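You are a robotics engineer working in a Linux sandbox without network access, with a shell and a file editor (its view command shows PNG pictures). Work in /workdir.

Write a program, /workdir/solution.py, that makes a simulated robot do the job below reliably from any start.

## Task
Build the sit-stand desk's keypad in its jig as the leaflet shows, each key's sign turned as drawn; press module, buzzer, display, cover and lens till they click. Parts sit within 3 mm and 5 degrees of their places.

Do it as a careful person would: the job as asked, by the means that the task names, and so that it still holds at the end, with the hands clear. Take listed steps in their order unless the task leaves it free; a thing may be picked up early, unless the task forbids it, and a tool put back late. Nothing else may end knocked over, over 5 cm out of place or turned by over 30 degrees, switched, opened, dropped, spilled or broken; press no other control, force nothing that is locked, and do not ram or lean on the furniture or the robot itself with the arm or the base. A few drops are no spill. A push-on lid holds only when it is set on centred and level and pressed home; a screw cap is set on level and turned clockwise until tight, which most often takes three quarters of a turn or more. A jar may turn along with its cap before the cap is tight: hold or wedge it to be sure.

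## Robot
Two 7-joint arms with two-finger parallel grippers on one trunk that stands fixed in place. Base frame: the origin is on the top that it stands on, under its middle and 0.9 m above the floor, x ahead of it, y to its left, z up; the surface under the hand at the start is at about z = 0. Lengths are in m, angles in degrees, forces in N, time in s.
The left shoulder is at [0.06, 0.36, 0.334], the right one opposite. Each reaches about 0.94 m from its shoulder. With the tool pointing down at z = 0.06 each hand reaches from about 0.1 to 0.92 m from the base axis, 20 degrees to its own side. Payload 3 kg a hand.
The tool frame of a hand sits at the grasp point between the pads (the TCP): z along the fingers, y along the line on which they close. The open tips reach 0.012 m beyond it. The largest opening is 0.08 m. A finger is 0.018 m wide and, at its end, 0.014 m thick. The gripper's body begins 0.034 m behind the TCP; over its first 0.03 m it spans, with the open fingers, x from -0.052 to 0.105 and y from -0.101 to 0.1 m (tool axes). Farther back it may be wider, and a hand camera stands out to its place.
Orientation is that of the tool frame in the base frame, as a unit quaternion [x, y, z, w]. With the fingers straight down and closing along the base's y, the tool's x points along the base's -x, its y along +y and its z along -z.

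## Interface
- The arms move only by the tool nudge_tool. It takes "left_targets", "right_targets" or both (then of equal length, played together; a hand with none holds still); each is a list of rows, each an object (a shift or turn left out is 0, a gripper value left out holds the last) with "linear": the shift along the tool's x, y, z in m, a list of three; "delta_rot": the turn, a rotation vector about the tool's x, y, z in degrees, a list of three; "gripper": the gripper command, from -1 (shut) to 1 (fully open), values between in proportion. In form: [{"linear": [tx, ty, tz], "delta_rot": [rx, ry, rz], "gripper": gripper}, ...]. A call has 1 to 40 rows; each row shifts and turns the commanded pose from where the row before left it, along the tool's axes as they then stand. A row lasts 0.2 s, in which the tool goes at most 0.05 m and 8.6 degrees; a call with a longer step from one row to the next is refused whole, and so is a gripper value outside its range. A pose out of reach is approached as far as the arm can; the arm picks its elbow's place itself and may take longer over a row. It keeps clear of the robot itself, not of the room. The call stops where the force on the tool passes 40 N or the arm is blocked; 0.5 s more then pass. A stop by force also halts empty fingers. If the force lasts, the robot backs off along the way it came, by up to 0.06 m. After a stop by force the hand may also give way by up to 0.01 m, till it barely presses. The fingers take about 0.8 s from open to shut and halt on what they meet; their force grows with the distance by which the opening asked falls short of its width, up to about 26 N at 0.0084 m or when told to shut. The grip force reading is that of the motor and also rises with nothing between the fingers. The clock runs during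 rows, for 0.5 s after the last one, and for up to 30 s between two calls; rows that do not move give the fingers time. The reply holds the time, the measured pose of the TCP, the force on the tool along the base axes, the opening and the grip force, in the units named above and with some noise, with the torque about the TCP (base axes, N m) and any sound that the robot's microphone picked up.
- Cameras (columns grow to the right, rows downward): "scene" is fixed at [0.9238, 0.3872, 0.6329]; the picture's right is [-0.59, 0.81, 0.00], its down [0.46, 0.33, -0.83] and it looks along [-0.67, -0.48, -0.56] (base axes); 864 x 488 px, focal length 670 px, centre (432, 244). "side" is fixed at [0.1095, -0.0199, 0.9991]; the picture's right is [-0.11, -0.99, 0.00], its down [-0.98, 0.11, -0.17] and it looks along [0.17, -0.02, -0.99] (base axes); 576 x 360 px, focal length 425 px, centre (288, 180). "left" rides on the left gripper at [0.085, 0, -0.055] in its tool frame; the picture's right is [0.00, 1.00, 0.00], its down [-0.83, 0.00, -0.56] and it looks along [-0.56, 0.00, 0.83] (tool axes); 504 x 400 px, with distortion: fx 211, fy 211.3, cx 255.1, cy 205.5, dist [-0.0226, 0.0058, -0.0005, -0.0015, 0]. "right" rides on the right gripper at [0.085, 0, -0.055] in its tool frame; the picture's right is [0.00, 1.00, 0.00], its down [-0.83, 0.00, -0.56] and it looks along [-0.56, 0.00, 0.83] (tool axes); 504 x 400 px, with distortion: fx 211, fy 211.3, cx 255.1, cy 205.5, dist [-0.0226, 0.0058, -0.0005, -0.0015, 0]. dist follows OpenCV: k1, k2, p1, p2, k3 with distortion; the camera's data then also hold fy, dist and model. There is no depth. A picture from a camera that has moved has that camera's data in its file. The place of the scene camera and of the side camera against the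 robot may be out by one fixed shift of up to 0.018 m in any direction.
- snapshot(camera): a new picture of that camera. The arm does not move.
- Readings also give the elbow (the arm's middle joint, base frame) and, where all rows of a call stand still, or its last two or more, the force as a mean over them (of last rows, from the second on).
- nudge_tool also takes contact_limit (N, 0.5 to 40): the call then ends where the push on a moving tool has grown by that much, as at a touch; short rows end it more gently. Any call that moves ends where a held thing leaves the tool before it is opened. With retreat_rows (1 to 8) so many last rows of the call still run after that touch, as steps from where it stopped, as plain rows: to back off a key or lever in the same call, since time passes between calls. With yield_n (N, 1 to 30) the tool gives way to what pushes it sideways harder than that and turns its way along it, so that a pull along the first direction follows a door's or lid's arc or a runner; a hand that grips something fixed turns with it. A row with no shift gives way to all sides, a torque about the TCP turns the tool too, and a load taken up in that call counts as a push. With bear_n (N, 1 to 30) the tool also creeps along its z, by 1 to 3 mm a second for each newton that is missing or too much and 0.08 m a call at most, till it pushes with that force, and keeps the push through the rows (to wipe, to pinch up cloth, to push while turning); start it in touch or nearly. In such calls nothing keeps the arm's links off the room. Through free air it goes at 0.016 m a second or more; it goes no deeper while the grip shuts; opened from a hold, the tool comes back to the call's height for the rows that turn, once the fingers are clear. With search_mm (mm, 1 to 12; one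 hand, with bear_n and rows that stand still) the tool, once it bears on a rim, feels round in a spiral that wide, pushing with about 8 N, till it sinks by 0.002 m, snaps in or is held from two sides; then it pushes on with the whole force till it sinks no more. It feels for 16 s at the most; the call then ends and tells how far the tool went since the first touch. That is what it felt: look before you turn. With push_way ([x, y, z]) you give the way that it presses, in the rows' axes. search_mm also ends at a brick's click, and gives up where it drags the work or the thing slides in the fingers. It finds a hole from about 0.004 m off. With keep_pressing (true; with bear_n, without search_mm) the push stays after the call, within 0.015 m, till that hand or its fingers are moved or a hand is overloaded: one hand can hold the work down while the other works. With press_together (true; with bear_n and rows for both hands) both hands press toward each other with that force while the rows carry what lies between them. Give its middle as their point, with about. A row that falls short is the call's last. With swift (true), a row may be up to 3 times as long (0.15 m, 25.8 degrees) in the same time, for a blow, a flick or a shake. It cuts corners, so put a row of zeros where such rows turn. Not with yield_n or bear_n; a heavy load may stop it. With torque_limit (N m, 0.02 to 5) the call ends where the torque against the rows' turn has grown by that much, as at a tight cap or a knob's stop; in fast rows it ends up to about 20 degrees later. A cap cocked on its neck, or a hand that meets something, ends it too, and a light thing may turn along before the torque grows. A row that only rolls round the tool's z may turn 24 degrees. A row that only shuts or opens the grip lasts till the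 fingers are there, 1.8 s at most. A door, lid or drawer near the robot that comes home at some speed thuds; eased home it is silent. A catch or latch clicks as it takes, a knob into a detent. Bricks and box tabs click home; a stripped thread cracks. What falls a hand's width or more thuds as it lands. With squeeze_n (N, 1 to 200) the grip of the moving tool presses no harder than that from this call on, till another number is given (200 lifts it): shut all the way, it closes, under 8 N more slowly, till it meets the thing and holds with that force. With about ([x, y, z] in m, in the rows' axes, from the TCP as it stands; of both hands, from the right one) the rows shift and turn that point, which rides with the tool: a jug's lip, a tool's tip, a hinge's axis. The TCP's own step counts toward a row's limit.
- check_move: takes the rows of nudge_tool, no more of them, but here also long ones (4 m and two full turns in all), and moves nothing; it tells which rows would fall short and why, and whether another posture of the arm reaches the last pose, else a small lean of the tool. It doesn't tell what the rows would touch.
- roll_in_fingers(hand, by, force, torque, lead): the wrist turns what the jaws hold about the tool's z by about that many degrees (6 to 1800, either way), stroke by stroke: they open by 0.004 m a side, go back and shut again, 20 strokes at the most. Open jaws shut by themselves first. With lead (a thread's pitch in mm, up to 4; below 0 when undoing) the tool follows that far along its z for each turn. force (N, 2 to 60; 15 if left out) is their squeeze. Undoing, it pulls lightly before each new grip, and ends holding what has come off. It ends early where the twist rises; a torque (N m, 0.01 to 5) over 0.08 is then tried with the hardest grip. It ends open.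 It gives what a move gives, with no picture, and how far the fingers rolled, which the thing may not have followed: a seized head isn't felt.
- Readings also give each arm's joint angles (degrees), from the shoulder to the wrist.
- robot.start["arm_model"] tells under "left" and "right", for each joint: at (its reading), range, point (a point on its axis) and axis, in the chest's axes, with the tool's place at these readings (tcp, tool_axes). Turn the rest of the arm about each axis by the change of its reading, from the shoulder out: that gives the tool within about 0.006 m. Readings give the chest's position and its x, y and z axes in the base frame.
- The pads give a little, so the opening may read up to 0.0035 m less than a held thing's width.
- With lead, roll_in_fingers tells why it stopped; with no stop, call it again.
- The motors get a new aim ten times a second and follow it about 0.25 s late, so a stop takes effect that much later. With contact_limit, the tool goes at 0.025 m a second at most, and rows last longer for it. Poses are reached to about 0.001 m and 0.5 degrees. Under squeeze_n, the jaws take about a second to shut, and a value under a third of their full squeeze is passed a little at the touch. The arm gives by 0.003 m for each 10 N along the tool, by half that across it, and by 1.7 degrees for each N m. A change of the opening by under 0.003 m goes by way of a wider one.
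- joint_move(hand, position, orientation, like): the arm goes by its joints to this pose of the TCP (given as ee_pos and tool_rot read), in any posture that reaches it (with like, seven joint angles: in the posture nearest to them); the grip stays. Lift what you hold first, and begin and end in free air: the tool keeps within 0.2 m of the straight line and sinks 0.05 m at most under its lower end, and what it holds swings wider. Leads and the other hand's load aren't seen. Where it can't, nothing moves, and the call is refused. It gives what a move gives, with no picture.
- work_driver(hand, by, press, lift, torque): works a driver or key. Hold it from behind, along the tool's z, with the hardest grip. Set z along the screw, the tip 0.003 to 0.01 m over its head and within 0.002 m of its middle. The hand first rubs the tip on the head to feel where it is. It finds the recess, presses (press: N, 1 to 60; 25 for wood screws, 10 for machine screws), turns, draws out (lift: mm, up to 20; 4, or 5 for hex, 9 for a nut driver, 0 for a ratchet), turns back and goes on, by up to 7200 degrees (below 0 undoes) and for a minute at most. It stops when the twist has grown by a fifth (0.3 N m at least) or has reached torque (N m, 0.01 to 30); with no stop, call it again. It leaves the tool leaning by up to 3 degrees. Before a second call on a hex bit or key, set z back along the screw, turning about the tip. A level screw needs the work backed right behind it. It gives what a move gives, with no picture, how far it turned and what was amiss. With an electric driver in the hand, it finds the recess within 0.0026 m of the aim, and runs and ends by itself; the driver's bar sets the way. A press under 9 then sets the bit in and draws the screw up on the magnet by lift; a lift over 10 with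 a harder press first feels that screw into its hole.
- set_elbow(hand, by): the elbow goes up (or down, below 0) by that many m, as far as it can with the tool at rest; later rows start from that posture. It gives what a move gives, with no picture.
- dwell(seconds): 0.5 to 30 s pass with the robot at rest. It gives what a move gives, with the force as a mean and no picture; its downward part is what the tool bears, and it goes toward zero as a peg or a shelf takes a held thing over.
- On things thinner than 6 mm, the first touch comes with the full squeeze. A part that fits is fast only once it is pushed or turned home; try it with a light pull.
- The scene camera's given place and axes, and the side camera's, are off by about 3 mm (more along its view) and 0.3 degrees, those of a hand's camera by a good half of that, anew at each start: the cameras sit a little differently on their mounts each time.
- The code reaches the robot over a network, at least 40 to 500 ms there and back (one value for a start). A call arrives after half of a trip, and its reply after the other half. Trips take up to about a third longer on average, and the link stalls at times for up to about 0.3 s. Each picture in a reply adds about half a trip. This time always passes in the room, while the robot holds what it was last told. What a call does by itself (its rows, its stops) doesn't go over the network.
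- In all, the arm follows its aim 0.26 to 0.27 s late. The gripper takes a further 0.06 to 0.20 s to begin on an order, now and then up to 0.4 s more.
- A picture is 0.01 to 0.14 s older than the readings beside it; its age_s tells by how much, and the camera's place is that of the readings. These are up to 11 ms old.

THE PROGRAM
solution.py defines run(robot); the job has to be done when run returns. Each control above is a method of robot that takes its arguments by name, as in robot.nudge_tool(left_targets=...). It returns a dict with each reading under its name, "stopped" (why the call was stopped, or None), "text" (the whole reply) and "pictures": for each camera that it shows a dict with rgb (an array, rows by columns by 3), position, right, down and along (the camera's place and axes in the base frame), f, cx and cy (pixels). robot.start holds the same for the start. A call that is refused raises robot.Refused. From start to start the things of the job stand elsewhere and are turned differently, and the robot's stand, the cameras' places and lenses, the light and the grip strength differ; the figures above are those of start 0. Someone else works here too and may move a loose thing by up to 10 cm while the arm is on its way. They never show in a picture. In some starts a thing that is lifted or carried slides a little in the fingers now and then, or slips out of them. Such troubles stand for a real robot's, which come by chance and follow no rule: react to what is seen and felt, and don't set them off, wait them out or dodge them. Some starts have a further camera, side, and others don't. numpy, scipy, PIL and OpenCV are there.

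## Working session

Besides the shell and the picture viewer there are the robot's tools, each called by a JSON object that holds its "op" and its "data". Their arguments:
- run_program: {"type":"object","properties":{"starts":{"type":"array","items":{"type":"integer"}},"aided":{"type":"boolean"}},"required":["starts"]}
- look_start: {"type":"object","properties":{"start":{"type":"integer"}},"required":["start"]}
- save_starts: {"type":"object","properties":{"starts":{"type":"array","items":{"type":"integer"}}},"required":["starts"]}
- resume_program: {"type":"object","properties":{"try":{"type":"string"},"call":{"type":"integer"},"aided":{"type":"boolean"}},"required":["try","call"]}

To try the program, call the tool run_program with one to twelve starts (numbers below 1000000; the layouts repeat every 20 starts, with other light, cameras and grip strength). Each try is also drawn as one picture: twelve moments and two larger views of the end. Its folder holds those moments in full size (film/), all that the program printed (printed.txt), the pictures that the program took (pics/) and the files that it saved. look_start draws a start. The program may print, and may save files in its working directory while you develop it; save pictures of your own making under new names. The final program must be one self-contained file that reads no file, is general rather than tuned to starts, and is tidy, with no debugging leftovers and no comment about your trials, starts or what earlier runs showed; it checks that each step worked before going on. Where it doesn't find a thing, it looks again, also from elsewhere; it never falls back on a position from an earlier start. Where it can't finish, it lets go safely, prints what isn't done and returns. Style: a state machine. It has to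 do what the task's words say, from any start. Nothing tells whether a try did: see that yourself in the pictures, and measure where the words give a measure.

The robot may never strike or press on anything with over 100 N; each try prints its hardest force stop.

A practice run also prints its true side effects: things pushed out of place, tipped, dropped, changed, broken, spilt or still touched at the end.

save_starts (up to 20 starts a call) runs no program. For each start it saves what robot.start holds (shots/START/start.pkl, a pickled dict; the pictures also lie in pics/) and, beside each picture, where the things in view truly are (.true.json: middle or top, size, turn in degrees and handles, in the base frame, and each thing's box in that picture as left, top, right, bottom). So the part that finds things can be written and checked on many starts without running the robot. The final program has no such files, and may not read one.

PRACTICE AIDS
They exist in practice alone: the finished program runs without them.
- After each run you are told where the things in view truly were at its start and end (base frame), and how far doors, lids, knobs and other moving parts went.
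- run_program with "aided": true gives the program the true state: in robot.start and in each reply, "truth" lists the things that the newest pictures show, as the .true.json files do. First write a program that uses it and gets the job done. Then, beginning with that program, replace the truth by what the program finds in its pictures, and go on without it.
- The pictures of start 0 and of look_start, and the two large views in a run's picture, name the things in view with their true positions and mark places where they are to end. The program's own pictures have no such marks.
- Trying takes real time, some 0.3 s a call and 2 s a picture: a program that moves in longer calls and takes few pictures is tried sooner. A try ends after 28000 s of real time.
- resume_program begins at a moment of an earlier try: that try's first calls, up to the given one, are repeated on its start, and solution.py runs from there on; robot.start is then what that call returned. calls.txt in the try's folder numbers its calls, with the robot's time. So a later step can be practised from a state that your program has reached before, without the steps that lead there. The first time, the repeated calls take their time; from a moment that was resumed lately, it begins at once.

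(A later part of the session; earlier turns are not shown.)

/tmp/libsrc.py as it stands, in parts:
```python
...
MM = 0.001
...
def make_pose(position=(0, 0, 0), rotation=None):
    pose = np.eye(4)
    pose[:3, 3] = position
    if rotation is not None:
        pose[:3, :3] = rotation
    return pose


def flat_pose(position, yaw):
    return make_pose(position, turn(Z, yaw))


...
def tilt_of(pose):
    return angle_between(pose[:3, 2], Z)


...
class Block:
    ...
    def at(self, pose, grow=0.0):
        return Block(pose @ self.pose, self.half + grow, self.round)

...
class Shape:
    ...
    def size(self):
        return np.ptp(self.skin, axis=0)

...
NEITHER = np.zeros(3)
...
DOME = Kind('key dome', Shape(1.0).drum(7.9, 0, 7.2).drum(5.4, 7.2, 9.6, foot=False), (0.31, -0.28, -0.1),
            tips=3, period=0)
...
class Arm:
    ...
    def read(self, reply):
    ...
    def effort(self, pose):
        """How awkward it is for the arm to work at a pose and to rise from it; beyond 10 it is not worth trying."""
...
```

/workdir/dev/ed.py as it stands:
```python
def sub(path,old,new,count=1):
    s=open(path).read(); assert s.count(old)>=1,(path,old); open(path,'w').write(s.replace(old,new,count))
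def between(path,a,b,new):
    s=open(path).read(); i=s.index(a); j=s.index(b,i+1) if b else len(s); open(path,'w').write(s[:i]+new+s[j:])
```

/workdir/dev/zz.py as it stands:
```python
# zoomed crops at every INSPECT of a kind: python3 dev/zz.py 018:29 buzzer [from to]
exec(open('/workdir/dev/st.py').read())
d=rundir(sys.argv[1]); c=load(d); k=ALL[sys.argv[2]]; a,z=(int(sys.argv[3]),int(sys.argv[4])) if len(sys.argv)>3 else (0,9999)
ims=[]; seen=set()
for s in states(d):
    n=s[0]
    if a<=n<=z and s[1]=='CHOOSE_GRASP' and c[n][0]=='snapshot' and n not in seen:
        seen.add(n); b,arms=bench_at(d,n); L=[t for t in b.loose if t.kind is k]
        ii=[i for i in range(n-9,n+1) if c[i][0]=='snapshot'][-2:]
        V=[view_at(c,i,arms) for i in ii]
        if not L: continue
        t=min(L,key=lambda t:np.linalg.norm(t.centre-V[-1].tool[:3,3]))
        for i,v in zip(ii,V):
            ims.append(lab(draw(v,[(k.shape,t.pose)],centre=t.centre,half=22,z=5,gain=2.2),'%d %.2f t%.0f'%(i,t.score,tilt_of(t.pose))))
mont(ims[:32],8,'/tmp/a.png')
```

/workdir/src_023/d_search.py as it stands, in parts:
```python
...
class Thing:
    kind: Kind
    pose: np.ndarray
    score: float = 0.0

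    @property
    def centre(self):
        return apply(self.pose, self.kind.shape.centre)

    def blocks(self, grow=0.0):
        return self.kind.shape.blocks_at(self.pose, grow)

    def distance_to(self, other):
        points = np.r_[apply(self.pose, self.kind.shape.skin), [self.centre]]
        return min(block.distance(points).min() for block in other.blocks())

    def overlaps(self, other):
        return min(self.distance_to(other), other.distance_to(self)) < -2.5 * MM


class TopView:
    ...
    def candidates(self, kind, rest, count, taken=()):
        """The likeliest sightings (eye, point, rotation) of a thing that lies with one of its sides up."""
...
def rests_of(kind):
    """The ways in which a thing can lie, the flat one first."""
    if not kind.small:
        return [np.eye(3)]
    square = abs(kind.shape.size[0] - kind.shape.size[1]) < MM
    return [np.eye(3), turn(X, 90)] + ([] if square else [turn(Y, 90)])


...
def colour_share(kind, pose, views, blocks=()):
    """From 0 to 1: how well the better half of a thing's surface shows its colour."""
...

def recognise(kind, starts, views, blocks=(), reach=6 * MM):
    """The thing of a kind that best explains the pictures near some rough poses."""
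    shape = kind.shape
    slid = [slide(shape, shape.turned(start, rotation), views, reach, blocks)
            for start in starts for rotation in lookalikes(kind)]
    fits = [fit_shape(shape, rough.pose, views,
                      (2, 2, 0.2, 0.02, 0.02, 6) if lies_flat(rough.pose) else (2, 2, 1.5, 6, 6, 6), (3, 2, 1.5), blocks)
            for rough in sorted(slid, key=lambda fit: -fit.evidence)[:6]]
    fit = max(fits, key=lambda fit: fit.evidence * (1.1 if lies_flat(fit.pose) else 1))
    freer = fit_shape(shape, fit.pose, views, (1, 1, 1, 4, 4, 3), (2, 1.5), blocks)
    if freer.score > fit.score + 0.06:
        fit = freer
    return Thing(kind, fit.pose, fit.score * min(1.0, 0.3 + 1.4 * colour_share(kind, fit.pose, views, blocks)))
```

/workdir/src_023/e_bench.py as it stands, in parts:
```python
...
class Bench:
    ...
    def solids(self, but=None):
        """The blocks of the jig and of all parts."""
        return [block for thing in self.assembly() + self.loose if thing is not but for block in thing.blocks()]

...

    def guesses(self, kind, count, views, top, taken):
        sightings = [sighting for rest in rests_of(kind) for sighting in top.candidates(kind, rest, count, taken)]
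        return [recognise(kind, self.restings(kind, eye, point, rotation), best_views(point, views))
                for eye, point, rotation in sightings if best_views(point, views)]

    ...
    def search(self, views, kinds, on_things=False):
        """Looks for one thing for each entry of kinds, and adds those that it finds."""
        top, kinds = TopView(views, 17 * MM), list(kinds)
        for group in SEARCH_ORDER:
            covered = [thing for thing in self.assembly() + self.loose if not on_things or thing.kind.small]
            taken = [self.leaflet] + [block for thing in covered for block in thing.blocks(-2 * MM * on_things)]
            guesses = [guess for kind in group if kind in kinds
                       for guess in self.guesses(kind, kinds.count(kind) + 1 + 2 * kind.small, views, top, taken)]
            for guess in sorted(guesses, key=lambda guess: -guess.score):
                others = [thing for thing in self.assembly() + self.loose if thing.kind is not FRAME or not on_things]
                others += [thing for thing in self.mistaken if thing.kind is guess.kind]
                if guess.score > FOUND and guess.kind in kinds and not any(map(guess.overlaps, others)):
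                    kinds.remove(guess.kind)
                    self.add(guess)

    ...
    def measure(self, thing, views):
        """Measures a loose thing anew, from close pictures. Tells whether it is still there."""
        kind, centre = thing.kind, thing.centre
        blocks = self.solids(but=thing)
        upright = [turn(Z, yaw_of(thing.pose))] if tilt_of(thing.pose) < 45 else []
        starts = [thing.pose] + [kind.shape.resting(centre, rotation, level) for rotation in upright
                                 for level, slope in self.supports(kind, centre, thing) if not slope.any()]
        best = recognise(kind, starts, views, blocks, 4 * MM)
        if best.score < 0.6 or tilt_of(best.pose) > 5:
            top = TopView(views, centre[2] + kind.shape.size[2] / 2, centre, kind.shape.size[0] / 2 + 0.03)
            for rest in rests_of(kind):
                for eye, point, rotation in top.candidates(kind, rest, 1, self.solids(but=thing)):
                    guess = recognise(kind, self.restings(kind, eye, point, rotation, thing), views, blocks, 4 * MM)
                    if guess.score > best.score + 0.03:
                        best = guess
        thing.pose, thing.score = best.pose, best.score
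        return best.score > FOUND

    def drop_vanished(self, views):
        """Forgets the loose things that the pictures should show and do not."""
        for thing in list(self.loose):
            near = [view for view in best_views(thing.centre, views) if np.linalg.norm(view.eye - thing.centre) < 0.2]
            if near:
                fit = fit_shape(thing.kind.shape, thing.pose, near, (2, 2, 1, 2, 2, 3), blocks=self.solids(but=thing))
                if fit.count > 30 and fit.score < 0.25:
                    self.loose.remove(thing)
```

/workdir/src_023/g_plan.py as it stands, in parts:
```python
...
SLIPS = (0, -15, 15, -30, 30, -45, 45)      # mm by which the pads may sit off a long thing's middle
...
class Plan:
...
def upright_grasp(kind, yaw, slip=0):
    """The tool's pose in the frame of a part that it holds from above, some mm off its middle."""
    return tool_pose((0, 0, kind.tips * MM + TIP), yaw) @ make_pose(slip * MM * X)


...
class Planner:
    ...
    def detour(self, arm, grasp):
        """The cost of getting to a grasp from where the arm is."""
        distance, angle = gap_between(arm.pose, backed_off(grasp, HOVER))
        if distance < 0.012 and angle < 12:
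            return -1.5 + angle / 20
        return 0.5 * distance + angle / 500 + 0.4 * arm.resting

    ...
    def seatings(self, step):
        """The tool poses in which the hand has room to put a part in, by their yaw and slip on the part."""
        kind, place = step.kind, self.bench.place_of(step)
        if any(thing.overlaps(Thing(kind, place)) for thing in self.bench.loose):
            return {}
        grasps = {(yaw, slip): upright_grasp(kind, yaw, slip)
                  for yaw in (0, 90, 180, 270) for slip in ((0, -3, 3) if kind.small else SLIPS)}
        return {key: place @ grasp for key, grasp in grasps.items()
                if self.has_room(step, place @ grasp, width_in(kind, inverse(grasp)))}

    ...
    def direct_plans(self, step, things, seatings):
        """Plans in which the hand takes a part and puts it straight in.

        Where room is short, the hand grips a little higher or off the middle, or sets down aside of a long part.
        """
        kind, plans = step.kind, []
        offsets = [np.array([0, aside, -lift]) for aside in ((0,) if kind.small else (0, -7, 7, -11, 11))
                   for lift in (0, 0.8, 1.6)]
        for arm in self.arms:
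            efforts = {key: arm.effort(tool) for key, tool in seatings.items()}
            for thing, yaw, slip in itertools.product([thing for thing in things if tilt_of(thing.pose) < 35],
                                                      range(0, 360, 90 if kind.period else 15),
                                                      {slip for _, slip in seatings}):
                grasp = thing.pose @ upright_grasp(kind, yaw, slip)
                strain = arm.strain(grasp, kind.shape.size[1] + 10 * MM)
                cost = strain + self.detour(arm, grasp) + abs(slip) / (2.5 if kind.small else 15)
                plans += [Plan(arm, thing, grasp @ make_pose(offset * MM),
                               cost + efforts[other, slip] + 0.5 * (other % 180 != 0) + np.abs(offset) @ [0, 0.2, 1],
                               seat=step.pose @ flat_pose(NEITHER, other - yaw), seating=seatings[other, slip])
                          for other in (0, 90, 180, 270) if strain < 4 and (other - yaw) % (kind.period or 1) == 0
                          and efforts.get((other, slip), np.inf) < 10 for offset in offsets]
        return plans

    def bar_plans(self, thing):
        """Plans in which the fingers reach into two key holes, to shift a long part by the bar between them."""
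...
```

```bash
cd /workdir && sed -n '198,400p' runs/023_start37/log.txt | grep -v "settle\|CHOOSE" | cut -c1-150; python3 dev/zz.py 023:37 "key dome" 430 830
```

```text
NEXT_STEP #393 t=403.4 cpu=38 left key dome
   plan left key dome shift cost 10.7 open 23 grasp 184.17 11.27 14.39 0.00 0.00 175.36
INSPECT #394 t=403.4 cpu=39 left key dome
   measure key dome 187.38 10.82 8.39 -9.93 -89.45 83.66 0.69 moved 0.4 2
   plan left key dome shift cost 11.6 open 30 grasp 183.61 11.24 14.51 1.10 9.94 173.66
PICK #402 t=411.0 cpu=41 left key dome
   feel True  {'limit': 4, 'step': 0.004} 185.00 11.20 22.50 1.12 10.05 173.79 [0.3, -0.4, -0.5]
   feel True  {'limit': 4} 183.90 10.90 14.80 1.12 10.05 173.79 [-0.6, 0.4, 1.3]
   closed 14.7
   feel True  {'limit': 8, 'step': 0.004} 183.00 11.20 25.90 1.23 10.04 173.79 [-0.4, 0.2, 0.1]
LAY_DOWN #411 t=424.7 cpu=41 left key dome
   feel False   342.40 121.50 23.30 -12.87 22.51 -149.90 [-0.2, 0.0, 0.0]
SEARCH #417 t=432.2 cpu=41 left key dome
   found key dome 407.58 146.90 18.73 106.72 -1.56 -1.09 0.48
   plan right key dome shift cost 13.8 open 30 grasp 407.53 143.45 29.90 0.00 0.00 89.16
INSPECT #429 t=448.6 cpu=44 right key dome
   measure key dome 408.31 140.83 18.84 -80.46 -0.32 0.24 0.44 moved 6.1 2
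   found key dome 339.37 119.63 19.34 -146.32 -94.82 65.88 0.48
   plan right key dome shift cost 18.8 open 30 grasp 336.49 120.98 25.42 -22.93 -43.36 148.72
INSPECT #438 t=458.5 cpu=47 right key dome
   measure key dome 341.96 121.51 16.86 45.32 -77.76 120.23 0.74 moved 4.1 2
   plan right key dome shift cost 1.8 open 30 grasp 338.02 119.21 24.90 24.67 -42.34 -149.77
INSPECT #446 t=467.1 cpu=48 right key dome
   measure key dome 341.77 121.42 16.72 45.82 -77.46 120.60 0.66 moved 0.3 2
   plan right key dome shift cost 0.1 open 30 grasp 337.84 119.10 24.76 24.95 -42.17 -149.40
PICK #454 t=474.7 cpu=50 right key dome
   feel True  {'limit': 4, 'step': 0.004} 332.20 116.50 28.80 24.46 -42.43 -149.42 [-0.1, -0.2, -0.9]
   feel True  {'limit': 4} 337.50 118.90 25.00 25.30 -42.31 -149.11 [0.1, 0.2, -0.5]
   closed 14.9
   feel True  {'limit': 8, 'step': 0.004} 337.60 119.40 36.70 25.24 -41.80 -149.18 [-0.1, 0.6, -0.2]
LAY_DOWN #462 t=486.2 cpu=50 right key dome
   feel False   344.50 -132.10 23.20 -22.84 12.69 -119.87 [0.8, 0.3, -0.4]
SEARCH #468 t=494.9 cpu=50 right key dome
   found key dome 340.61 -139.38 9.15 -0.00 -0.00 0.00 0.74
   plan right key dome direct cost 0.3 open 30 grasp 340.61 -139.38 24.15 -0.00 -0.00 90.00
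INSPECT #479 t=504.3 cpu=51 right key dome
   measure key dome 340.67 -139.45 9.08 0.00 0.00 -0.01 0.84 moved 0.1 2
   plan right key dome direct cost -1.3 open 30 grasp 340.67 -139.45 24.08 0.00 0.00 89.99
PICK #488 t=510.4 cpu=51 right key dome
   feel True  {'limit': 4, 'step': 0.004} 340.00 -139.70 31.70 -0.08 0.24 89.84 [-0.1, 1.1, 0.6]
   feel True  {'limit': 4} 341.00 -139.20 24.40 -0.08 -0.24 89.84 [-0.5, 0.0, 0.2]
   closed 14.4
   feel True  {'limit': 8, 'step': 0.004} 341.20 -139.60 36.40 -0.08 -0.24 89.84 [-0.1, 0.8, 0.1]
CARRY #496 t=520.8 cpu=51 right key dome
   inhand [-0.2, 0.0, -0.5] [-0.0, -0.3, -0.0] 0.80 73
   inhand [0.8, 0.0, -1.3] [-0.0, -0.4, -0.0] 0.75 74
   guide circuit board -0.40 -0.43 -1.02 0.00 0.02 -0.04
INSERT #499 t=522.8 cpu=51 right key dome
   feel False   0.39 0.07 0.08 -0.08 -0.32 -0.03 [-0.9, 0.8, -0.3]
CHECK #506 t=530.3 cpu=51 right key dome
   guide circuit board -0.86 -0.78 -1.05 0.00 0.03 0.04
   placed key dome -0.28 0.50 -0.88 -0.18 1.51 -0.00 0.72 2
NEXT_STEP #511 t=532.7 cpu=51 right key dome
   plan right key dome shift cost 19.8 open 30 grasp 176.67 -112.37 15.72 -4.06 17.55 -164.83
INSPECT #512 t=532.7 cpu=53 right key dome
   measure key dome 176.34 -112.25 10.55 -80.51 155.97 -125.46 0.73 moved 1.9 2
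   plan right key dome shift cost 18.6 open 30 grasp 177.12 -112.12 15.73 -3.80 17.62 -164.75
PICK #521 t=542.8 cpu=54 right key dome
   feel True  {'limit': 4, 'step': 0.004} 179.50 -111.80 23.20 -3.79 17.36 -165.00 [0.6, 0.3, -0.2]
   feel True  {'limit': 4} 177.40 -111.60 15.80 -3.56 17.63 -164.53 [-0.4, -0.1, 0.2]
   closed 14.6
   feel True  {'limit': 8, 'step': 0.004} 177.30 -112.00 27.20 -3.54 17.63 -164.64 [0.1, -0.4, 0.2]
LAY_DOWN #529 t=553.9 cpu=54 right key dome
   feel False   332.90 123.80 22.80 -24.91 -43.29 149.81 [0.1, -0.1, 0.8]
SEARCH #535 t=563.6 cpu=54 right key dome
   [537 check] right hand would fall short: row 3, 4 (row 3: the arm would meet the other arm; short by 0.018 m and 3.0 degrees; no clear posture
   [538 check] right hand would fall short: row 7, 8 (row 7: the arm would meet the other arm; short by 0.012 m and 0.0 degrees; no clear posture
   found key dome 348.00 115.19 18.57 178.56 22.69 14.47 0.72
   plan right key dome shift cost 19.5 open 30 grasp 348.77 113.85 25.34 22.51 13.00 120.01
INSPECT #547 t=573.2 cpu=56 right key dome
   measure key dome 348.07 115.14 18.43 140.01 113.12 77.86 0.74 moved 0.2 2
   plan right key dome shift cost 17.9 open 30 grasp 348.85 113.80 25.20 22.51 13.00 120.01
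PICK #556 t=581.6 cpu=56 right key dome
   feel True  {'limit': 4, 'step': 0.004} 350.50 111.90 32.20 22.21 12.79 119.93 [0.3, -1.0, 0.3]
   feel True  {'limit': 4} 349.30 113.00 24.80 22.80 12.87 119.97 [-0.1, -0.2, 0.4]
   closed 14.6
   feel True  {'limit': 8, 'step': 0.004} 348.40 113.60 37.30 22.21 13.35 120.19 [0.0, -0.3, -0.9]
LAY_DOWN #565 t=593.2 cpu=57 right key dome
   feel False   330.20 126.20 23.20 -24.98 -43.29 149.93 [0.5, 0.0, 0.7]
SEARCH #571 t=601.8 cpu=57 right key dome
   [573 check] right hand would fall short: row 3, 4 (row 3: the arm would meet the other arm; short by 0.021 m and 3.0 degrees; no clear posture
   [574 check] right hand would fall short: row 7, 8 (row 7: the arm would meet the other arm; short by 0.013 m and 0.0 degrees; no clear posture
   found key dome 450.83 148.80 15.27 85.81 1.98 19.29 0.52
   plan left key dome shift cost 5.9 open 25 grasp 455.88 141.56 32.46 -0.26 -15.14 -0.99
INSPECT #585 t=633.8 cpu=73 left key dome
   measure key dome 445.71 148.00 16.25 87.46 0.10 18.10 0.50 moved 5.3 2
   plan right key dome shift cost 4.0 open 44 grasp 436.20 151.06 28.18 22.60 0.00 90.01
INSPECT #596 t=661.8 cpu=88 right key dome
   measure key dome 451.62 141.39 15.25 -81.89 0.22 -18.23 0.42 moved 8.9 2
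SEARCH #604 t=672.4 cpu=89 right key dome
   [606 check] right hand would fall short: row 9 (row 9: the arm is stretched; short by 0.003 m and 1.0 degrees; another posture of the arm reac
   [607 check] right hand would fall short: row 12 (row 12: the arm is stretched; short by 0.007 m and 0.0 degrees; another posture of the arm re
   [608 check] right hand would fall short: row 9 (row 9: the arm is stretched; short by 0.003 m and 1.0 degrees; another posture of the arm reac
   [609 check] right hand would fall short: row 12 (row 12: the arm is stretched; short by 0.007 m and 0.0 degrees; another posture of the arm re
   found key dome 451.94 22.41 18.88 -110.14 0.17 -0.12 0.79
   plan right key dome shift cost 16.8 open 29 grasp 451.95 25.79 29.84 0.00 0.00 -0.09
INSPECT #614 t=678.0 cpu=91 right key dome
   measure key dome 447.66 28.26 17.74 87.51 0.02 0.24 0.51 moved 7.3 2
   plan right key dome shift cost 14.1 open 26 grasp 447.66 25.19 30.08 -2.49 -0.00 0.01
PICK #623 t=688.1 cpu=93 right key dome
   feel True  {'limit': 4, 'step': 0.004} 448.10 24.60 37.70 -2.41 -0.22 -0.34 [0.0, 0.3, 0.0]
   feel True  {'limit': 4} 447.80 25.00 29.50 -2.41 0.34 0.11 [-0.4, -0.3, -0.5]
   closed 0.8
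PRINT key dome: the fingers did not close on it
RECOVER #631 t=700.5 cpu=93 right key dome
   plan left key dome shift cost 16.1 open 26 grasp 447.66 25.19 30.08 -2.49 -0.00 0.01
INSPECT #635 t=708.5 cpu=94 left key dome
   measure key dome 447.34 21.11 18.18 -92.49 0.26 -0.39 0.47 moved 7.2 2
   found key dome 408.34 21.36 16.93 -90.00 -0.27 0.17 0.53
   plan left key dome shift cost 15.4 open 26 grasp 408.32 24.96 29.93 -0.00 -0.00 0.17
INSPECT #643 t=715.5 cpu=97 left key dome
   measure key dome 407.99 21.05 18.44 -89.96 0.15 -0.09 0.59 moved 1.6 2
   plan left key dome shift cost 11.4 open 30 grasp 407.99 23.13 29.81 20.00 -0.03 -90.09
INSPECT #651 t=721.7 cpu=98 left key dome
   measure key dome 408.02 31.41 16.52 73.49 -0.13 -0.07 0.44 moved 10.5 2
SEARCH #659 t=730.2 cpu=99 left key dome
   found key dome 408.04 27.48 20.53 108.53 -0.07 -0.05 0.51
   plan left key dome shift cost 6.9 open 30 grasp 408.04 19.18 30.83 49.00 -0.03 -90.04
INSPECT #669 t=736.5 cpu=100 left key dome
   measure key dome 408.34 27.52 20.73 97.69 -0.08 -0.05 0.48 moved 0.4 2
   plan left key dome shift cost 2.3 open 30 grasp 408.33 19.98 30.91 49.00 -0.04 -90.05
PICK #678 t=742.9 cpu=101 left key dome
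   feel True  {'limit': 4, 'step': 0.004} 408.90 13.90 34.80 48.78 0.24 -89.82 [-0.6, 0.8, -0.5]
   feel True  {'limit': 4} 408.70 20.20 31.00 49.14 -0.41 -90.18 [0.4, 1.3, 0.6]
   closed 0.0
PRINT key dome: the fingers did not close on it
RECOVER #686 t=754.8 cpu=101 left key dome
   plan right key dome shift cost 5.3 open 30 grasp 408.33 22.98 30.44 18.00 -0.01 89.95
INSPECT #690 t=761.7 cpu=101 right key dome
   measure key dome 408.19 20.90 11.14 -17.72 -0.18 0.03 0.31 moved 11.6 2
SEARCH #697 t=769.6 cpu=103 right key dome
SEARCH #706 t=776.9 cpu=104 right key dome
   found key dome 336.79 120.61 18.69 -150.47 -98.79 66.58 0.49
   plan left key dome shift cost 19.5 open 30 grasp 337.88 121.71 25.47 -18.38 18.39 -135.00
INSPECT #782 t=825.9 cpu=108 left key dome
   measure key dome 333.07 122.79 16.74 42.51 79.33 61.81 0.61 moved 4.7 2
   plan left key dome shift cost 1.7 open 30 grasp 337.09 120.63 24.78 23.15 43.19 -28.19
INSPECT #791 t=837.3 cpu=109 left key dome
   measure key dome 333.35 122.68 16.71 43.76 78.64 60.91 0.65 moved 0.3 2
   plan left key dome shift cost 0.0 open 30 grasp 337.34 120.46 24.74 23.83 42.82 -29.09
PICK #799 t=845.0 cpu=110 left key dome
   feel True  {'limit': 4, 'step': 0.004} 343.80 117.40 28.80 23.57 42.96 -29.02 [0.3, 0.2, -0.5]
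   feel True  {'limit': 4} 337.30 120.40 24.30 23.54 42.86 -29.02 [0.0, -0.1, 1.3]
   closed 14.9
   feel True  {'limit': 8, 'step': 0.004} 337.30 120.60 35.90 23.54 42.86 -29.02 [0.0, 0.1, 0.0]
LAY_DOWN #807 t=855.6 cpu=110 left key dome
   feel False   346.90 123.70 22.90 -13.20 22.52 -149.53 [0.2, 1.2, -0.5]
SEARCH #813 t=865.7 cpu=110 left key dome
   found key dome 341.26 120.45 9.13 0.00 -0.00 -0.00 0.66
   plan left key dome direct cost 0.3 open 30 grasp 341.26 120.45 24.13 0.00 -0.00 -135.00
INSPECT #824 t=873.2 cpu=111 left key dome
   measure key dome 341.07 120.53 9.15 -0.00 0.00 -0.01 0.74 moved 0.2 2
   plan left key dome direct cost -1.3 open 30 grasp 341.07 120.53 24.15 -0.00 0.00 -135.01
PICK #833 t=879.8 cpu=111 left key dome
   feel True  {'limit': 4, 'step': 0.004} 341.40 120.00 32.20 -0.11 -0.04 -135.23 [-0.5, 0.6, 0.1]
   feel True  {'limit': 4} 340.70 120.50 23.80 -0.11 -0.04 -135.23 [-0.5, -0.1, 0.7]
   closed 14.6
   feel True  {'limit': 8, 'step': 0.004} 340.50 120.90 35.70 -0.11 -0.04 -135.23 [-0.6, -0.2, -0.3]
CARRY #841 t=890.1 cpu=111 left key dome
   inhand [0.0, -0.0, -0.3] [0.0, -0.3, 0.0] 0.74 73
   inhand [0.3, -0.0, -0.5] [0.0, -0.2, 0.0] 0.74 73
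```

View /tmp/a.png

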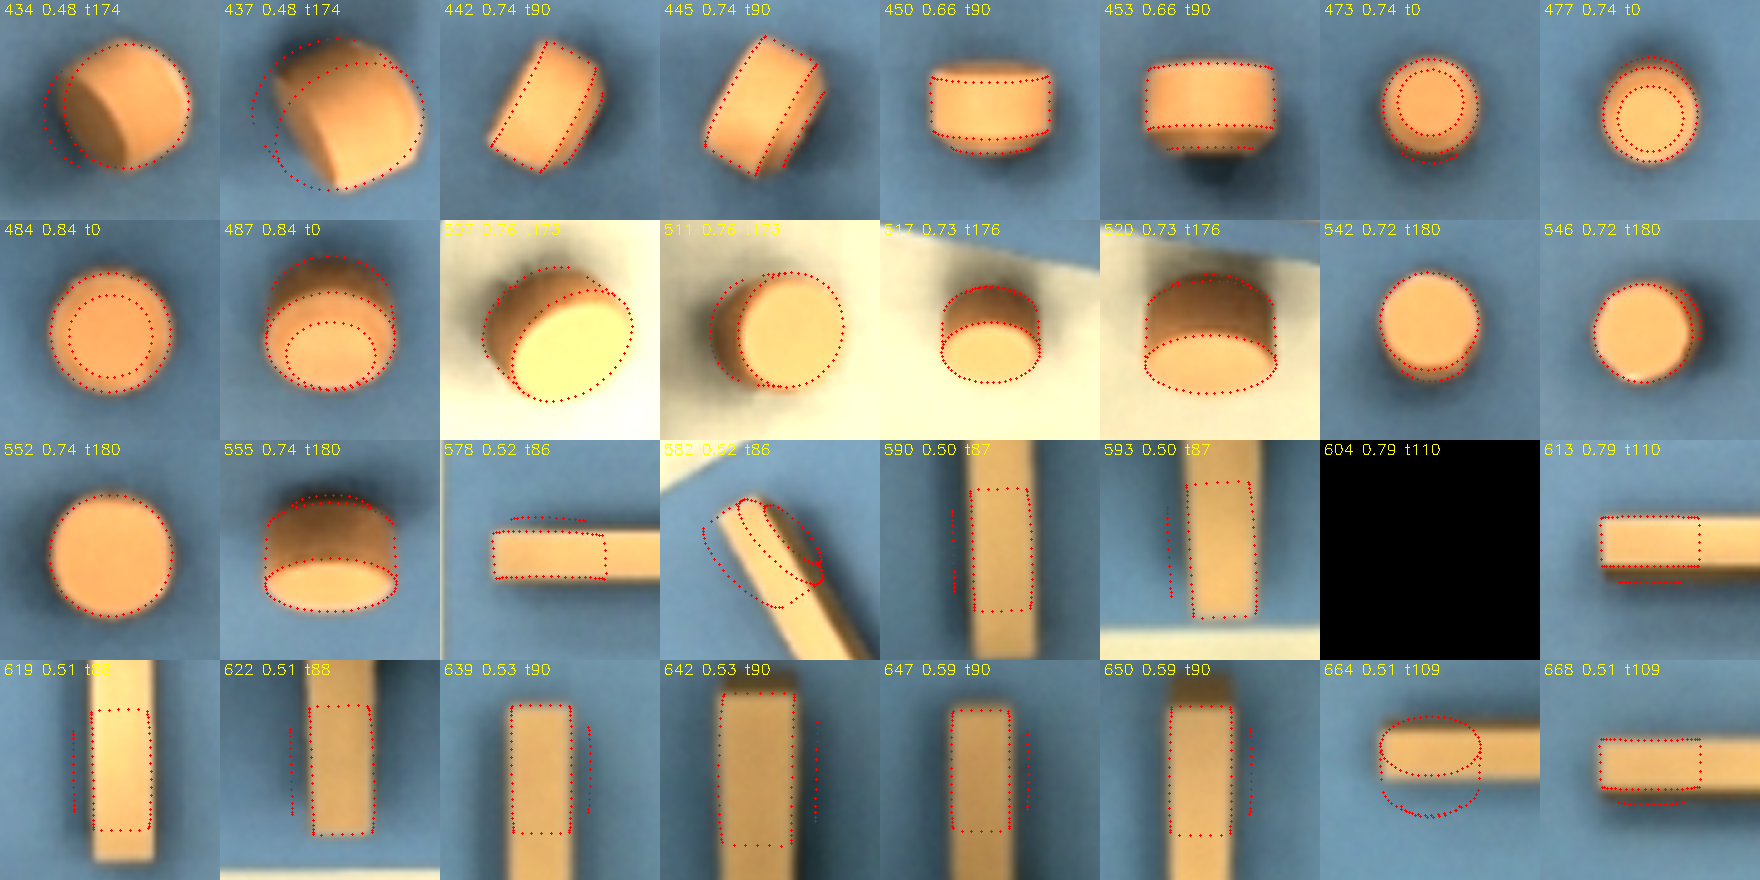

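```bash
cd /workdir && sed -n '542,625p' runs/023_start37/log.txt | grep -v "CHOOSE" | cut -c1-150; sed -n '321,345p' runs/023_start34/log.txt | cut -c1-150;  sed -n '526,556p' runs/023_start30/log.txt | cut -c1-150
```

```text
NEXT_STEP #1054 t=1096.7 cpu=117 left sit key
   plan left stand key direct cost 0.8 open 36 grasp 218.92 -226.93 28.92 0.00 -0.00 -122.39
INSPECT #1056 t=1096.7 cpu=117 left stand key
   measure stand key 218.69 -226.93 9.12 0.00 -0.00 -122.77 0.66 moved 0.3 2
   plan left stand key direct cost -1.1 open 36 grasp 218.69 -226.93 29.12 0.00 -0.00 -122.77
PICK #1065 t=1105.7 cpu=118 left stand key
   feel True  {'limit': 4, 'step': 0.004} 218.60 -226.70 36.90 -0.20 -0.11 -122.77 [0.0, -0.4, -0.5]
   settle [-0.1, 0.1, -0.0] 0.2
   feel True  {'limit': 4} 217.70 -226.40 28.90 -0.20 -0.11 -122.77 [-0.6, 0.4, 0.3]
   settle [0.8, -0.7, 0.5] 0.3
   settle [-0.7, -0.7, 0.2] 0.3
   settle [0.3, 0.7, 0.1] 0.2
   closed 21.2
   feel True  {'limit': 8, 'step': 0.004} 218.70 -227.10 41.20 -0.20 -0.11 -122.77 [0.9, -0.3, -0.5]
CARRY #1076 t=1118.4 cpu=118 left stand key
   inhand [0.3, -0.0, 1.6] [-0.0, 1.5, 0.0] 0.64 98
   inhand [0.2, -0.0, 1.8] [-0.0, 2.1, 0.0] 0.65 99
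   guide key frame 29.27 -0.19 0.84 -0.00 0.00 -0.05
INSERT #1079 t=1120.4 cpu=118 left stand key
   settle [0.5, -0.8, -0.3] 0.2
   feel False   0.02 0.49 1.92 -0.08 -0.13 0.15 [0.4, -0.4, 1.0]
   bear None 3  -0.18 -0.41 2.22 -0.08 -0.13 0.15 [0.0, 0.3, 0.8]
   feel False   0.02 -0.31 2.22 -0.08 -0.13 0.15 [0.1, 0.7, 1.0]
   bear None 3  0.02 0.29 2.02 -0.08 -0.13 0.15 [0.3, -0.6, 1.6]
   feel False   0.32 -0.20 2.02 -0.08 -0.13 0.15 [-0.2, 0.3, 0.4]
   [1091 nudge] the left tool went since the first touch: [-0.0001, 0.0021, 0.0003] | stopped in row 8 (left hand): it sank and bears again, or is hel
   bear None 8 {'search_mm': 3} -1.48 -0.19 2.23 -0.00 -0.70 -0.66 [0.1, -0.6, 0.8]
PRINT stand key: it does not go in
CARRY #1092 t=1146.4 cpu=118 left stand key
   inhand [0.2, -0.0, 1.6] [-0.0, 1.4, 0.0] 0.64 98
   inhand [0.1, -0.0, 1.7] [-0.0, 1.8, 0.0] 0.65 99
   guide key frame 28.06 -0.01 0.85 -0.00 0.00 -0.08
INSERT #1094 t=1147.1 cpu=118 left stand key
   settle [-0.1, 0.5, -0.9] 0.1
   feel False   -0.36 -0.13 2.22 -0.00 0.11 0.02 [-0.4, -0.1, 1.4]
   bear None 3  0.44 -0.22 2.22 -0.00 0.11 0.02 [-0.7, 0.8, 0.9]
   feel False   0.54 -0.12 2.22 -0.00 0.11 0.02 [0.2, 0.5, 0.7]
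   bear None 3  -0.46 0.37 2.12 -0.00 0.11 0.02 [-0.3, -0.7, 0.2]
   feel False   -0.36 0.37 2.22 -0.00 0.11 0.02 [-0.1, -0.1, 0.6]
   [1106 nudge] the left tool went since the first touch: [0.0014, -0.0023, 0.0002] | stopped in row 8 (left hand): it sank and bears again, or is hel
   bear None 8 {'search_mm': 3} 2.05 1.85 2.02 -0.41 0.35 0.83 [-1.3, 1.1, 1.1]
PRINT stand key: it does not go in
LAY_DOWN #1107 t=1173.9 cpu=118 left stand key
   feel False   355.40 80.50 31.20 0.24 -0.08 -90.16 [1.0, -0.2, 1.1]
   plan left stand key direct cost -1.4 open 36 grasp 355.40 79.80 31.32 0.35 -0.08 -90.16
INSPECT #1115 t=1180.8 cpu=118 left stand key
   measure stand key 355.04 79.52 8.81 -0.00 -0.00 -89.92 0.69 moved 2.6 2
   plan left stand key direct cost -1.4 open 36 grasp 355.04 79.52 28.81 -0.00 -0.00 -89.92
PICK #1123 t=1184.9 cpu=118 left stand key
   feel True  {'limit': 4, 'step': 0.004} 355.00 79.70 36.00 0.00 -0.16 -89.68 [-0.3, -0.2, 0.3]
   settle [-0.1, 0.3, 0.1] 0.4
   feel True  {'limit': 4} 354.80 79.50 27.80 0.00 0.32 -90.16 [0.6, 0.7, -0.9]
   settle [-0.2, -0.2, 0.1] 0.4
   closed 21.0
   feel True  {'limit': 8, 'step': 0.004} 354.90 79.50 41.00 0.08 -0.08 -90.00 [0.1, -0.8, -0.1]
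CARRY #1133 t=1197.2 cpu=118 left stand key
   inhand [-0.4, -0.0, 0.1] [-0.0, 1.8, 0.0] 0.65 98
   inhand [-1.5, -0.0, 0.8] [-0.0, 1.2, 0.0] 0.68 99
   guide key frame 28.05 0.46 0.87 -0.00 0.00 0.83
INSERT #1136 t=1199.5 cpu=118 left stand key
   settle [0.1, 0.2, -0.2] 0.2
   feel False   -0.17 -0.08 5.51 0.08 -0.16 0.08 [-0.5, -0.2, -0.1]
   bear None 3  0.41 0.64 6.41 0.16 -0.08 0.25 [-0.2, 0.6, 0.5]
   feel False   0.61 0.44 5.81 0.16 -0.08 0.08 [-0.6, 0.0, -0.4]
   bear None 3  -0.36 0.43 5.51 0.08 -0.16 0.16 [-0.1, 0.3, 0.7]
   feel False   -0.29 0.45 5.51 0.16 -0.08 0.08 [0.0, -0.5, 0.1]
   [1148 nudge] the left tool went since the first touch: [0.0002, -0.0015, -0.0055] | stopped in row 8 (left hand): it sank and bears again, or is he
   bear None 8 {'search_mm': 3} 1.54 0.48 -0.09 -0.24 -0.16 0.08 [0.2, -0.3, 0.9]
CHECK #1150 t=1224.0 cpu=119 left stand key
   guide key frame 29.33 0.55 0.90 -0.00 0.00 0.81
   placed stand key 0.39 0.25 -0.31 -0.19 -0.29 0.33 0.74 2
NEXT_STEP #1155 t=1226.1 cpu=119 left stand key
REVIEW #1155 t=1226.1 cpu=119 left cover
   guide key frame 29.15 0.33 0.92 -0.00 0.00 0.84
   placed arrow key -0.77 -0.52 0.59 -2.65 3.77 0.35 0.77 2
   guide key frame 29.12 0.33 0.94 -0.00 -0.00 0.84
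   placed arrow key -0.67 -0.09 -0.18 0.03 1.28 -0.27 0.76 2
   guide key frame 29.11 0.34 0.96 -0.01 -0.00 0.84
   placed sit key 1.01 -0.52 0.21 -1.89 -2.65 -0.32 0.79 2
   guide key frame 29.09 0.34 0.97 -0.01 -0.00 0.84
NEXT_STEP #569 t=651.0 cpu=39 left arrow key
CHOOSE_GRASP #569 t=651.0 cpu=39 left arrow key
   plan left arrow key direct cost 1.4 open 36 grasp 204.48 -225.84 29.30 -0.00 -0.00 16.27
INSPECT #571 t=651.0 cpu=39 left arrow key
   measure arrow key 204.15 -226.36 9.40 -0.00 -0.00 -164.42 0.59 moved 0.6 2
CHOOSE_GRASP #579 t=661.2 cpu=40 left arrow key
   plan left arrow key direct cost -0.4 open 36 grasp 204.15 -226.36 29.40 -0.00 -0.00 15.58
PICK #580 t=661.2 cpu=40 left arrow key
   [582 nudge] left hand out of reach, approached as far as the arm can: row 3 (row 3: the arm would meet the robot's body; short by 0.004 m and 0.0 d
   feel False  {'limit': 4, 'step': 0.004} 204.50 -225.30 59.70 -0.43 0.63 15.51 [0.4, 0.5, -0.3]
PRINT arrow key: the fingers met something on the way down
RECOVER #582 t=664.6 cpu=40 left arrow key
CHOOSE_GRASP #583 t=665.6 cpu=40 left arrow key
   [585 check] left hand would fall short: row 7, 8, 9, 10, 11, 12, 13, 14, 15, 16, 17, 18, 19, 20, 21, 22, 23, 24, 25, 26, 28 (row 7: the arm wo
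   plan left arrow key direct cost 2.2 open 36 grasp 204.15 -226.36 29.40 -0.00 -0.00 -164.42
INSPECT #586 t=665.6 cpu=40 left arrow key
   [587 check] left hand would fall short: row 7, 8, 9, 10, 11, 12, 13, 14, 15, 16, 17, 18, 19, 20, 21, 22, 23, 24, 25, 26, 28 (row 7: the arm wo
   [589 check] left hand would fall short: row 7, 8, 9, 10, 11, 12, 13, 14, 15, 16, 17, 18, 19, 20, 21, 22, 23, 24, 25, 26 (row 7: the arm would 
   measure arrow key 204.38 -225.94 9.41 0.00 -0.00 -164.41 0.62 moved 0.5 2
CHOOSE_GRASP #595 t=676.2 cpu=40 left arrow key
   plan left arrow key direct cost 0.3 open 36 grasp 204.38 -225.94 29.41 0.00 -0.00 -164.41
PICK #596 t=676.2 cpu=40 left arrow key
   feel True  {'limit': 4, 'step': 0.004} 205.50 -225.60 37.10 0.02 -0.11 -164.37 [0.1, -0.2, 1.0]
   settle [0.2, -0.2, -0.0] 0.1
   feel True  {'limit': 4} 205.70 -226.40 29.40 0.02 -0.11 -164.37 [0.2, -0.2, 0.5]
NEXT_STEP #851 t=1089.8 cpu=132 left sit key
   [856 nudge] left hand out of reach, approached as far as the arm can: row 7 (row 7: joint 3, 7 at its end (1 is at the shoulder); short by 0.001 m 
   [857 set_e] left hand out of reach, approached as far as the arm can: row 1
   unwound left 199.50 54.50 164.40 -0.08 -0.08 90.16 [-58.0, 36.0, 113.0, 164.0, -50.0, 44.0, -169.0] -> 379.90 150.30 300.10 -0.00 -0.23 -0.23 [16.0
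CHOOSE_GRASP #858 t=1113.6 cpu=132 left stand key
   plan left stand key direct cost 0.5 open 36 grasp 263.95 -84.78 29.18 -0.00 0.00 -14.97
INSPECT #860 t=1113.6 cpu=132 left stand key
   measure stand key 264.02 -85.00 8.92 -0.00 0.00 -15.86 0.63 moved 0.3 2
CHOOSE_GRASP #868 t=1122.3 cpu=132 left stand key
   plan left stand key direct cost -1.2 open 36 grasp 264.02 -85.00 28.92 -0.00 0.00 -15.86
PICK #869 t=1122.3 cpu=132 left stand key
   feel True  {'limit': 4, 'step': 0.004} 263.70 -85.80 37.30 0.03 0.23 -15.63 [0.3, -0.1, -0.1]
   settle [-0.2, -0.8, 0.5] 0.3
   feel True  {'limit': 4} 264.70 -85.20 28.50 0.03 0.23 -15.63 [0.1, 0.3, 0.3]
   closed 21.1
   feel True  {'limit': 8, 'step': 0.004} 264.70 -85.40 40.10 0.03 0.23 -16.10 [-0.5, 0.2, -0.2]
CARRY #877 t=1135.5 cpu=132 left stand key
   inhand [-0.2, 0.1, -0.6] [0.0, 1.1, 0.0] 0.64 93
   inhand [-0.1, 0.1, -0.7] [0.0, 1.3, 0.0] 0.64 93
   guide key frame 28.70 -0.16 1.00 -0.00 -0.00 -0.18
INSERT #880 t=1139.1 cpu=132 left stand key
   settle [-0.3, -0.4, -0.1] 0.3
   feel False   0.72 -0.20 5.22 0.16 -0.06 0.24 [0.1, 1.2, 0.6]
   bear None 3  -0.68 -0.11 1.02 0.16 -0.06 0.24 [0.0, 0.2, 0.1]
   feel False   -0.88 -0.11 -0.28 0.16 -0.06 0.24 [-0.4, 0.5, 0.5]
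CHECK #890 t=1155.3 cpu=132 left stand key
   guide key frame 27.96 -0.14 1.03 -0.00 -0.00 -0.15
   placed stand key 0.93 -0.14 1.36 0.16 -5.56 0.22 0.65 2
PRESS #895 t=1159.2 cpu=132 left stand key
   feel False   199.30 21.10 49.60 0.24 0.08 -90.49 [0.3, 0.4, 1.7]
   bear None 6  199.50 20.70 49.70 0.24 0.08 -90.49 [0.2, -0.8, 1.4]
```

```bash
cd /workdir && cat dev/ed.py && cat > /tmp/e1.py <<'E'
exec(open('/workdir/dev/ed.py').read())
D,E,G,H='src/d_search.py','src/e_bench.py','src/g_plan.py','src/h_job.py'
# colour carried over
sub(D,"""    score: float = 0.0

    @property
    def centre""","""    score: float = 0.0
    tint: float = 0.0       # how well it has shown its colour so far; glare may hide it in a later picture

    @property
    def centre""")
sub(D,"def recognise(kind, starts, views, blocks=(), reach=6 * MM):","""def as_thing(kind, fit, views, blocks, tint):
    \"\"\"The thing that a fit stands for, with a score that also goes by its colour.\"\"\"
    tint = max(tint, colour_share(kind, fit.pose, views, blocks))
    return Thing(kind, fit.pose, fit.score * min(1.0, 0.3 + 1.4 * tint), tint)


def recognise(kind, starts, views, blocks=(), reach=6 * MM, tint=0.0):""")
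sub(D,"    return Thing(kind, fit.pose, fit.score * min(1.0, 0.3 + 1.4 * colour_share(kind, fit.pose, views, blocks)))","    return as_thing(kind, fit, views, blocks, tint)")
sub(E,"        return Thing(kind, fit.pose, fit.score * min(1.0, 0.3 + 1.4 * colour_share(kind, fit.pose, views, blocks)))","        return as_thing(kind, fit, views, blocks, 0.0)")
sub(E,"best = recognise(kind, starts, views, blocks, 4 * MM)\n","best = recognise(kind, starts, views, blocks, 4 * MM, thing.tint)\n")
sub(E,"thing.pose, thing.score = best.pose, best.score","thing.pose, thing.score, thing.tint = best.pose, best.score, best.tint")
sub(E,"top.candidates(kind, rest, 1, self.solids(but=thing))","top.candidates(kind, rest, 1, blocks + self.bare_risers(kind))")
# risers
sub(E,"""            taken = [self.leaflet] + [block for thing in covered for block in thing.blocks(-2 * MM * on_things)]
            guesses = [guess for kind in group if kind in kinds
                       for guess in self.guesses(kind, kinds.count(kind) + 1 + 2 * kind.small, views, top, taken)]
""","""            taken = [self.leaflet] + [block for thing in covered for block in thing.blocks(-2 * MM * on_things)]
            guesses = [guess for kind in group if kind in kinds
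                       for guess in self.guesses(kind, kinds.count(kind) + 1 + 2 * kind.small, views, top, taken)]
""")
sub(E,"""        sightings = [sighting for rest in rests_of(kind) for sighting in top.candidates(kind, rest, count, taken)]
""","""        taken = taken + self.lookalike_risers(kind)
        sightings = [sighting for rest in rests_of(kind) for sighting in top.candidates(kind, rest, count, taken)]
""")
sub(E,"self.bare_risers(kind)","self.lookalike_risers(kind)")
sub(E,"    def guesses(self, kind","""    def lookalike_risers(self, kind):
        \"\"\"The wooden risers have much the colour and the width of a dome on its side.\"\"\"
        return [block.at(np.eye(4), 3 * MM) for block in self.risers if kind is DOME]

    def guesses(self, kind""")
sub(E,"""        \"\"\"Forgets the loose things that the pictures should show and do not.\"\"\"
        for thing in list(self.loose):""","""        \"\"\"Forgets the loose things that the pictures should show and do not.\"\"\"
        for thing in list(self.loose):""")
# seatings
sub(G,"""                  for yaw in (0, 90, 180, 270) for slip in ((0, -3, 3) if kind.small else SLIPS)}""",
"""                  for yaw in range(0, 360, 90 if kind.period else 30) for slip in ((0, -3, 3) if kind.small else SLIPS)}""")
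between(G,"        for arm in self.arms:\n            efforts = {key","        return plans\n\n    def bar_plans","""        for arm in self.arms:
            efforts = {key: arm.effort(tool) + 0.5 * (key[0] % 180 != 0) for key, tool in seatings.items()}
            easiest = sorted((key for key in efforts if efforts[key] < 10), key=efforts.get)
            for thing, yaw, slip in itertools.product([thing for thing in things if tilt_of(thing.pose) < 35],
                                                      range(0, 360, 90 if kind.period else 15),
                                                      {slip for _, slip in easiest}):
                grasp = thing.pose @ upright_grasp(kind, yaw, slip)
                strain = arm.strain(grasp, kind.shape.size[1] + 10 * MM)
                cost = strain + self.detour(arm, grasp) + abs(slip) / (2.5 if kind.small else 15)
                keys = [key for key in easiest if key[1] == slip and (key[0] - yaw) % (kind.period or 1) == 0]
                plans += [Plan(arm, thing, grasp @ make_pose(offset * MM), cost + efforts[key] + np.abs(offset) @ [0, 0.2, 1],
                               seat=step.pose @ flat_pose(NEITHER, key[0] - yaw), seating=seatings[key])
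                          for key in keys[:4] if strain < 4 for offset in offsets]
""")
E
python3 /tmp/e1.py && sed -n '/def direct_plans/,/def bar_plans/p' src/g_plan.py
```

```text
def sub(path,old,new,count=1):
    s=open(path).read(); assert s.count(old)>=1,(path,old); open(path,'w').write(s.replace(old,new,count))
def between(path,a,b,new):
    s=open(path).read(); i=s.index(a); j=s.index(b,i+1) if b else len(s); open(path,'w').write(s[:i]+new+s[j:])
    def direct_plans(self, step, things, seatings):
        """Plans in which the hand takes a part and puts it straight in.

        Where room is short, the hand grips a little higher or off the middle, or sets down aside of a long part.
        """
        kind, plans = step.kind, []
        offsets = [np.array([0, aside, -lift]) for aside in ((0,) if kind.small else (0, -7, 7, -11, 11))
                   for lift in (0, 0.8, 1.6)]
        for arm in self.arms:
            efforts = {key: arm.effort(tool) + 0.5 * (key[0] % 180 != 0) for key, tool in seatings.items()}
            easiest = sorted((key for key in efforts if efforts[key] < 10), key=efforts.get)
            for thing, yaw, slip in itertools.product([thing for thing in things if tilt_of(thing.pose) < 35],
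                                                      range(0, 360, 90 if kind.period else 15),
                                                      {slip for _, slip in easiest}):
                grasp = thing.pose @ upright_grasp(kind, yaw, slip)
                strain = arm.strain(grasp, kind.shape.size[1] + 10 * MM)
                cost = strain + self.detour(arm, grasp) + abs(slip) / (2.5 if kind.small else 15)
                keys = [key for key in easiest if key[1] == slip and (key[0] - yaw) % (kind.period or 1) == 0]
                plans += [Plan(arm, thing, grasp @ make_pose(offset * MM), cost + efforts[key] + np.abs(offset) @ [0, 0.2, 1],
                               seat=step.pose @ flat_pose(NEITHER, key[0] - yaw), seating=seatings[key])
                          for key in keys[:4] if strain < 4 for offset in offsets]
        return plans

    def bar_plans(self, thing):
```

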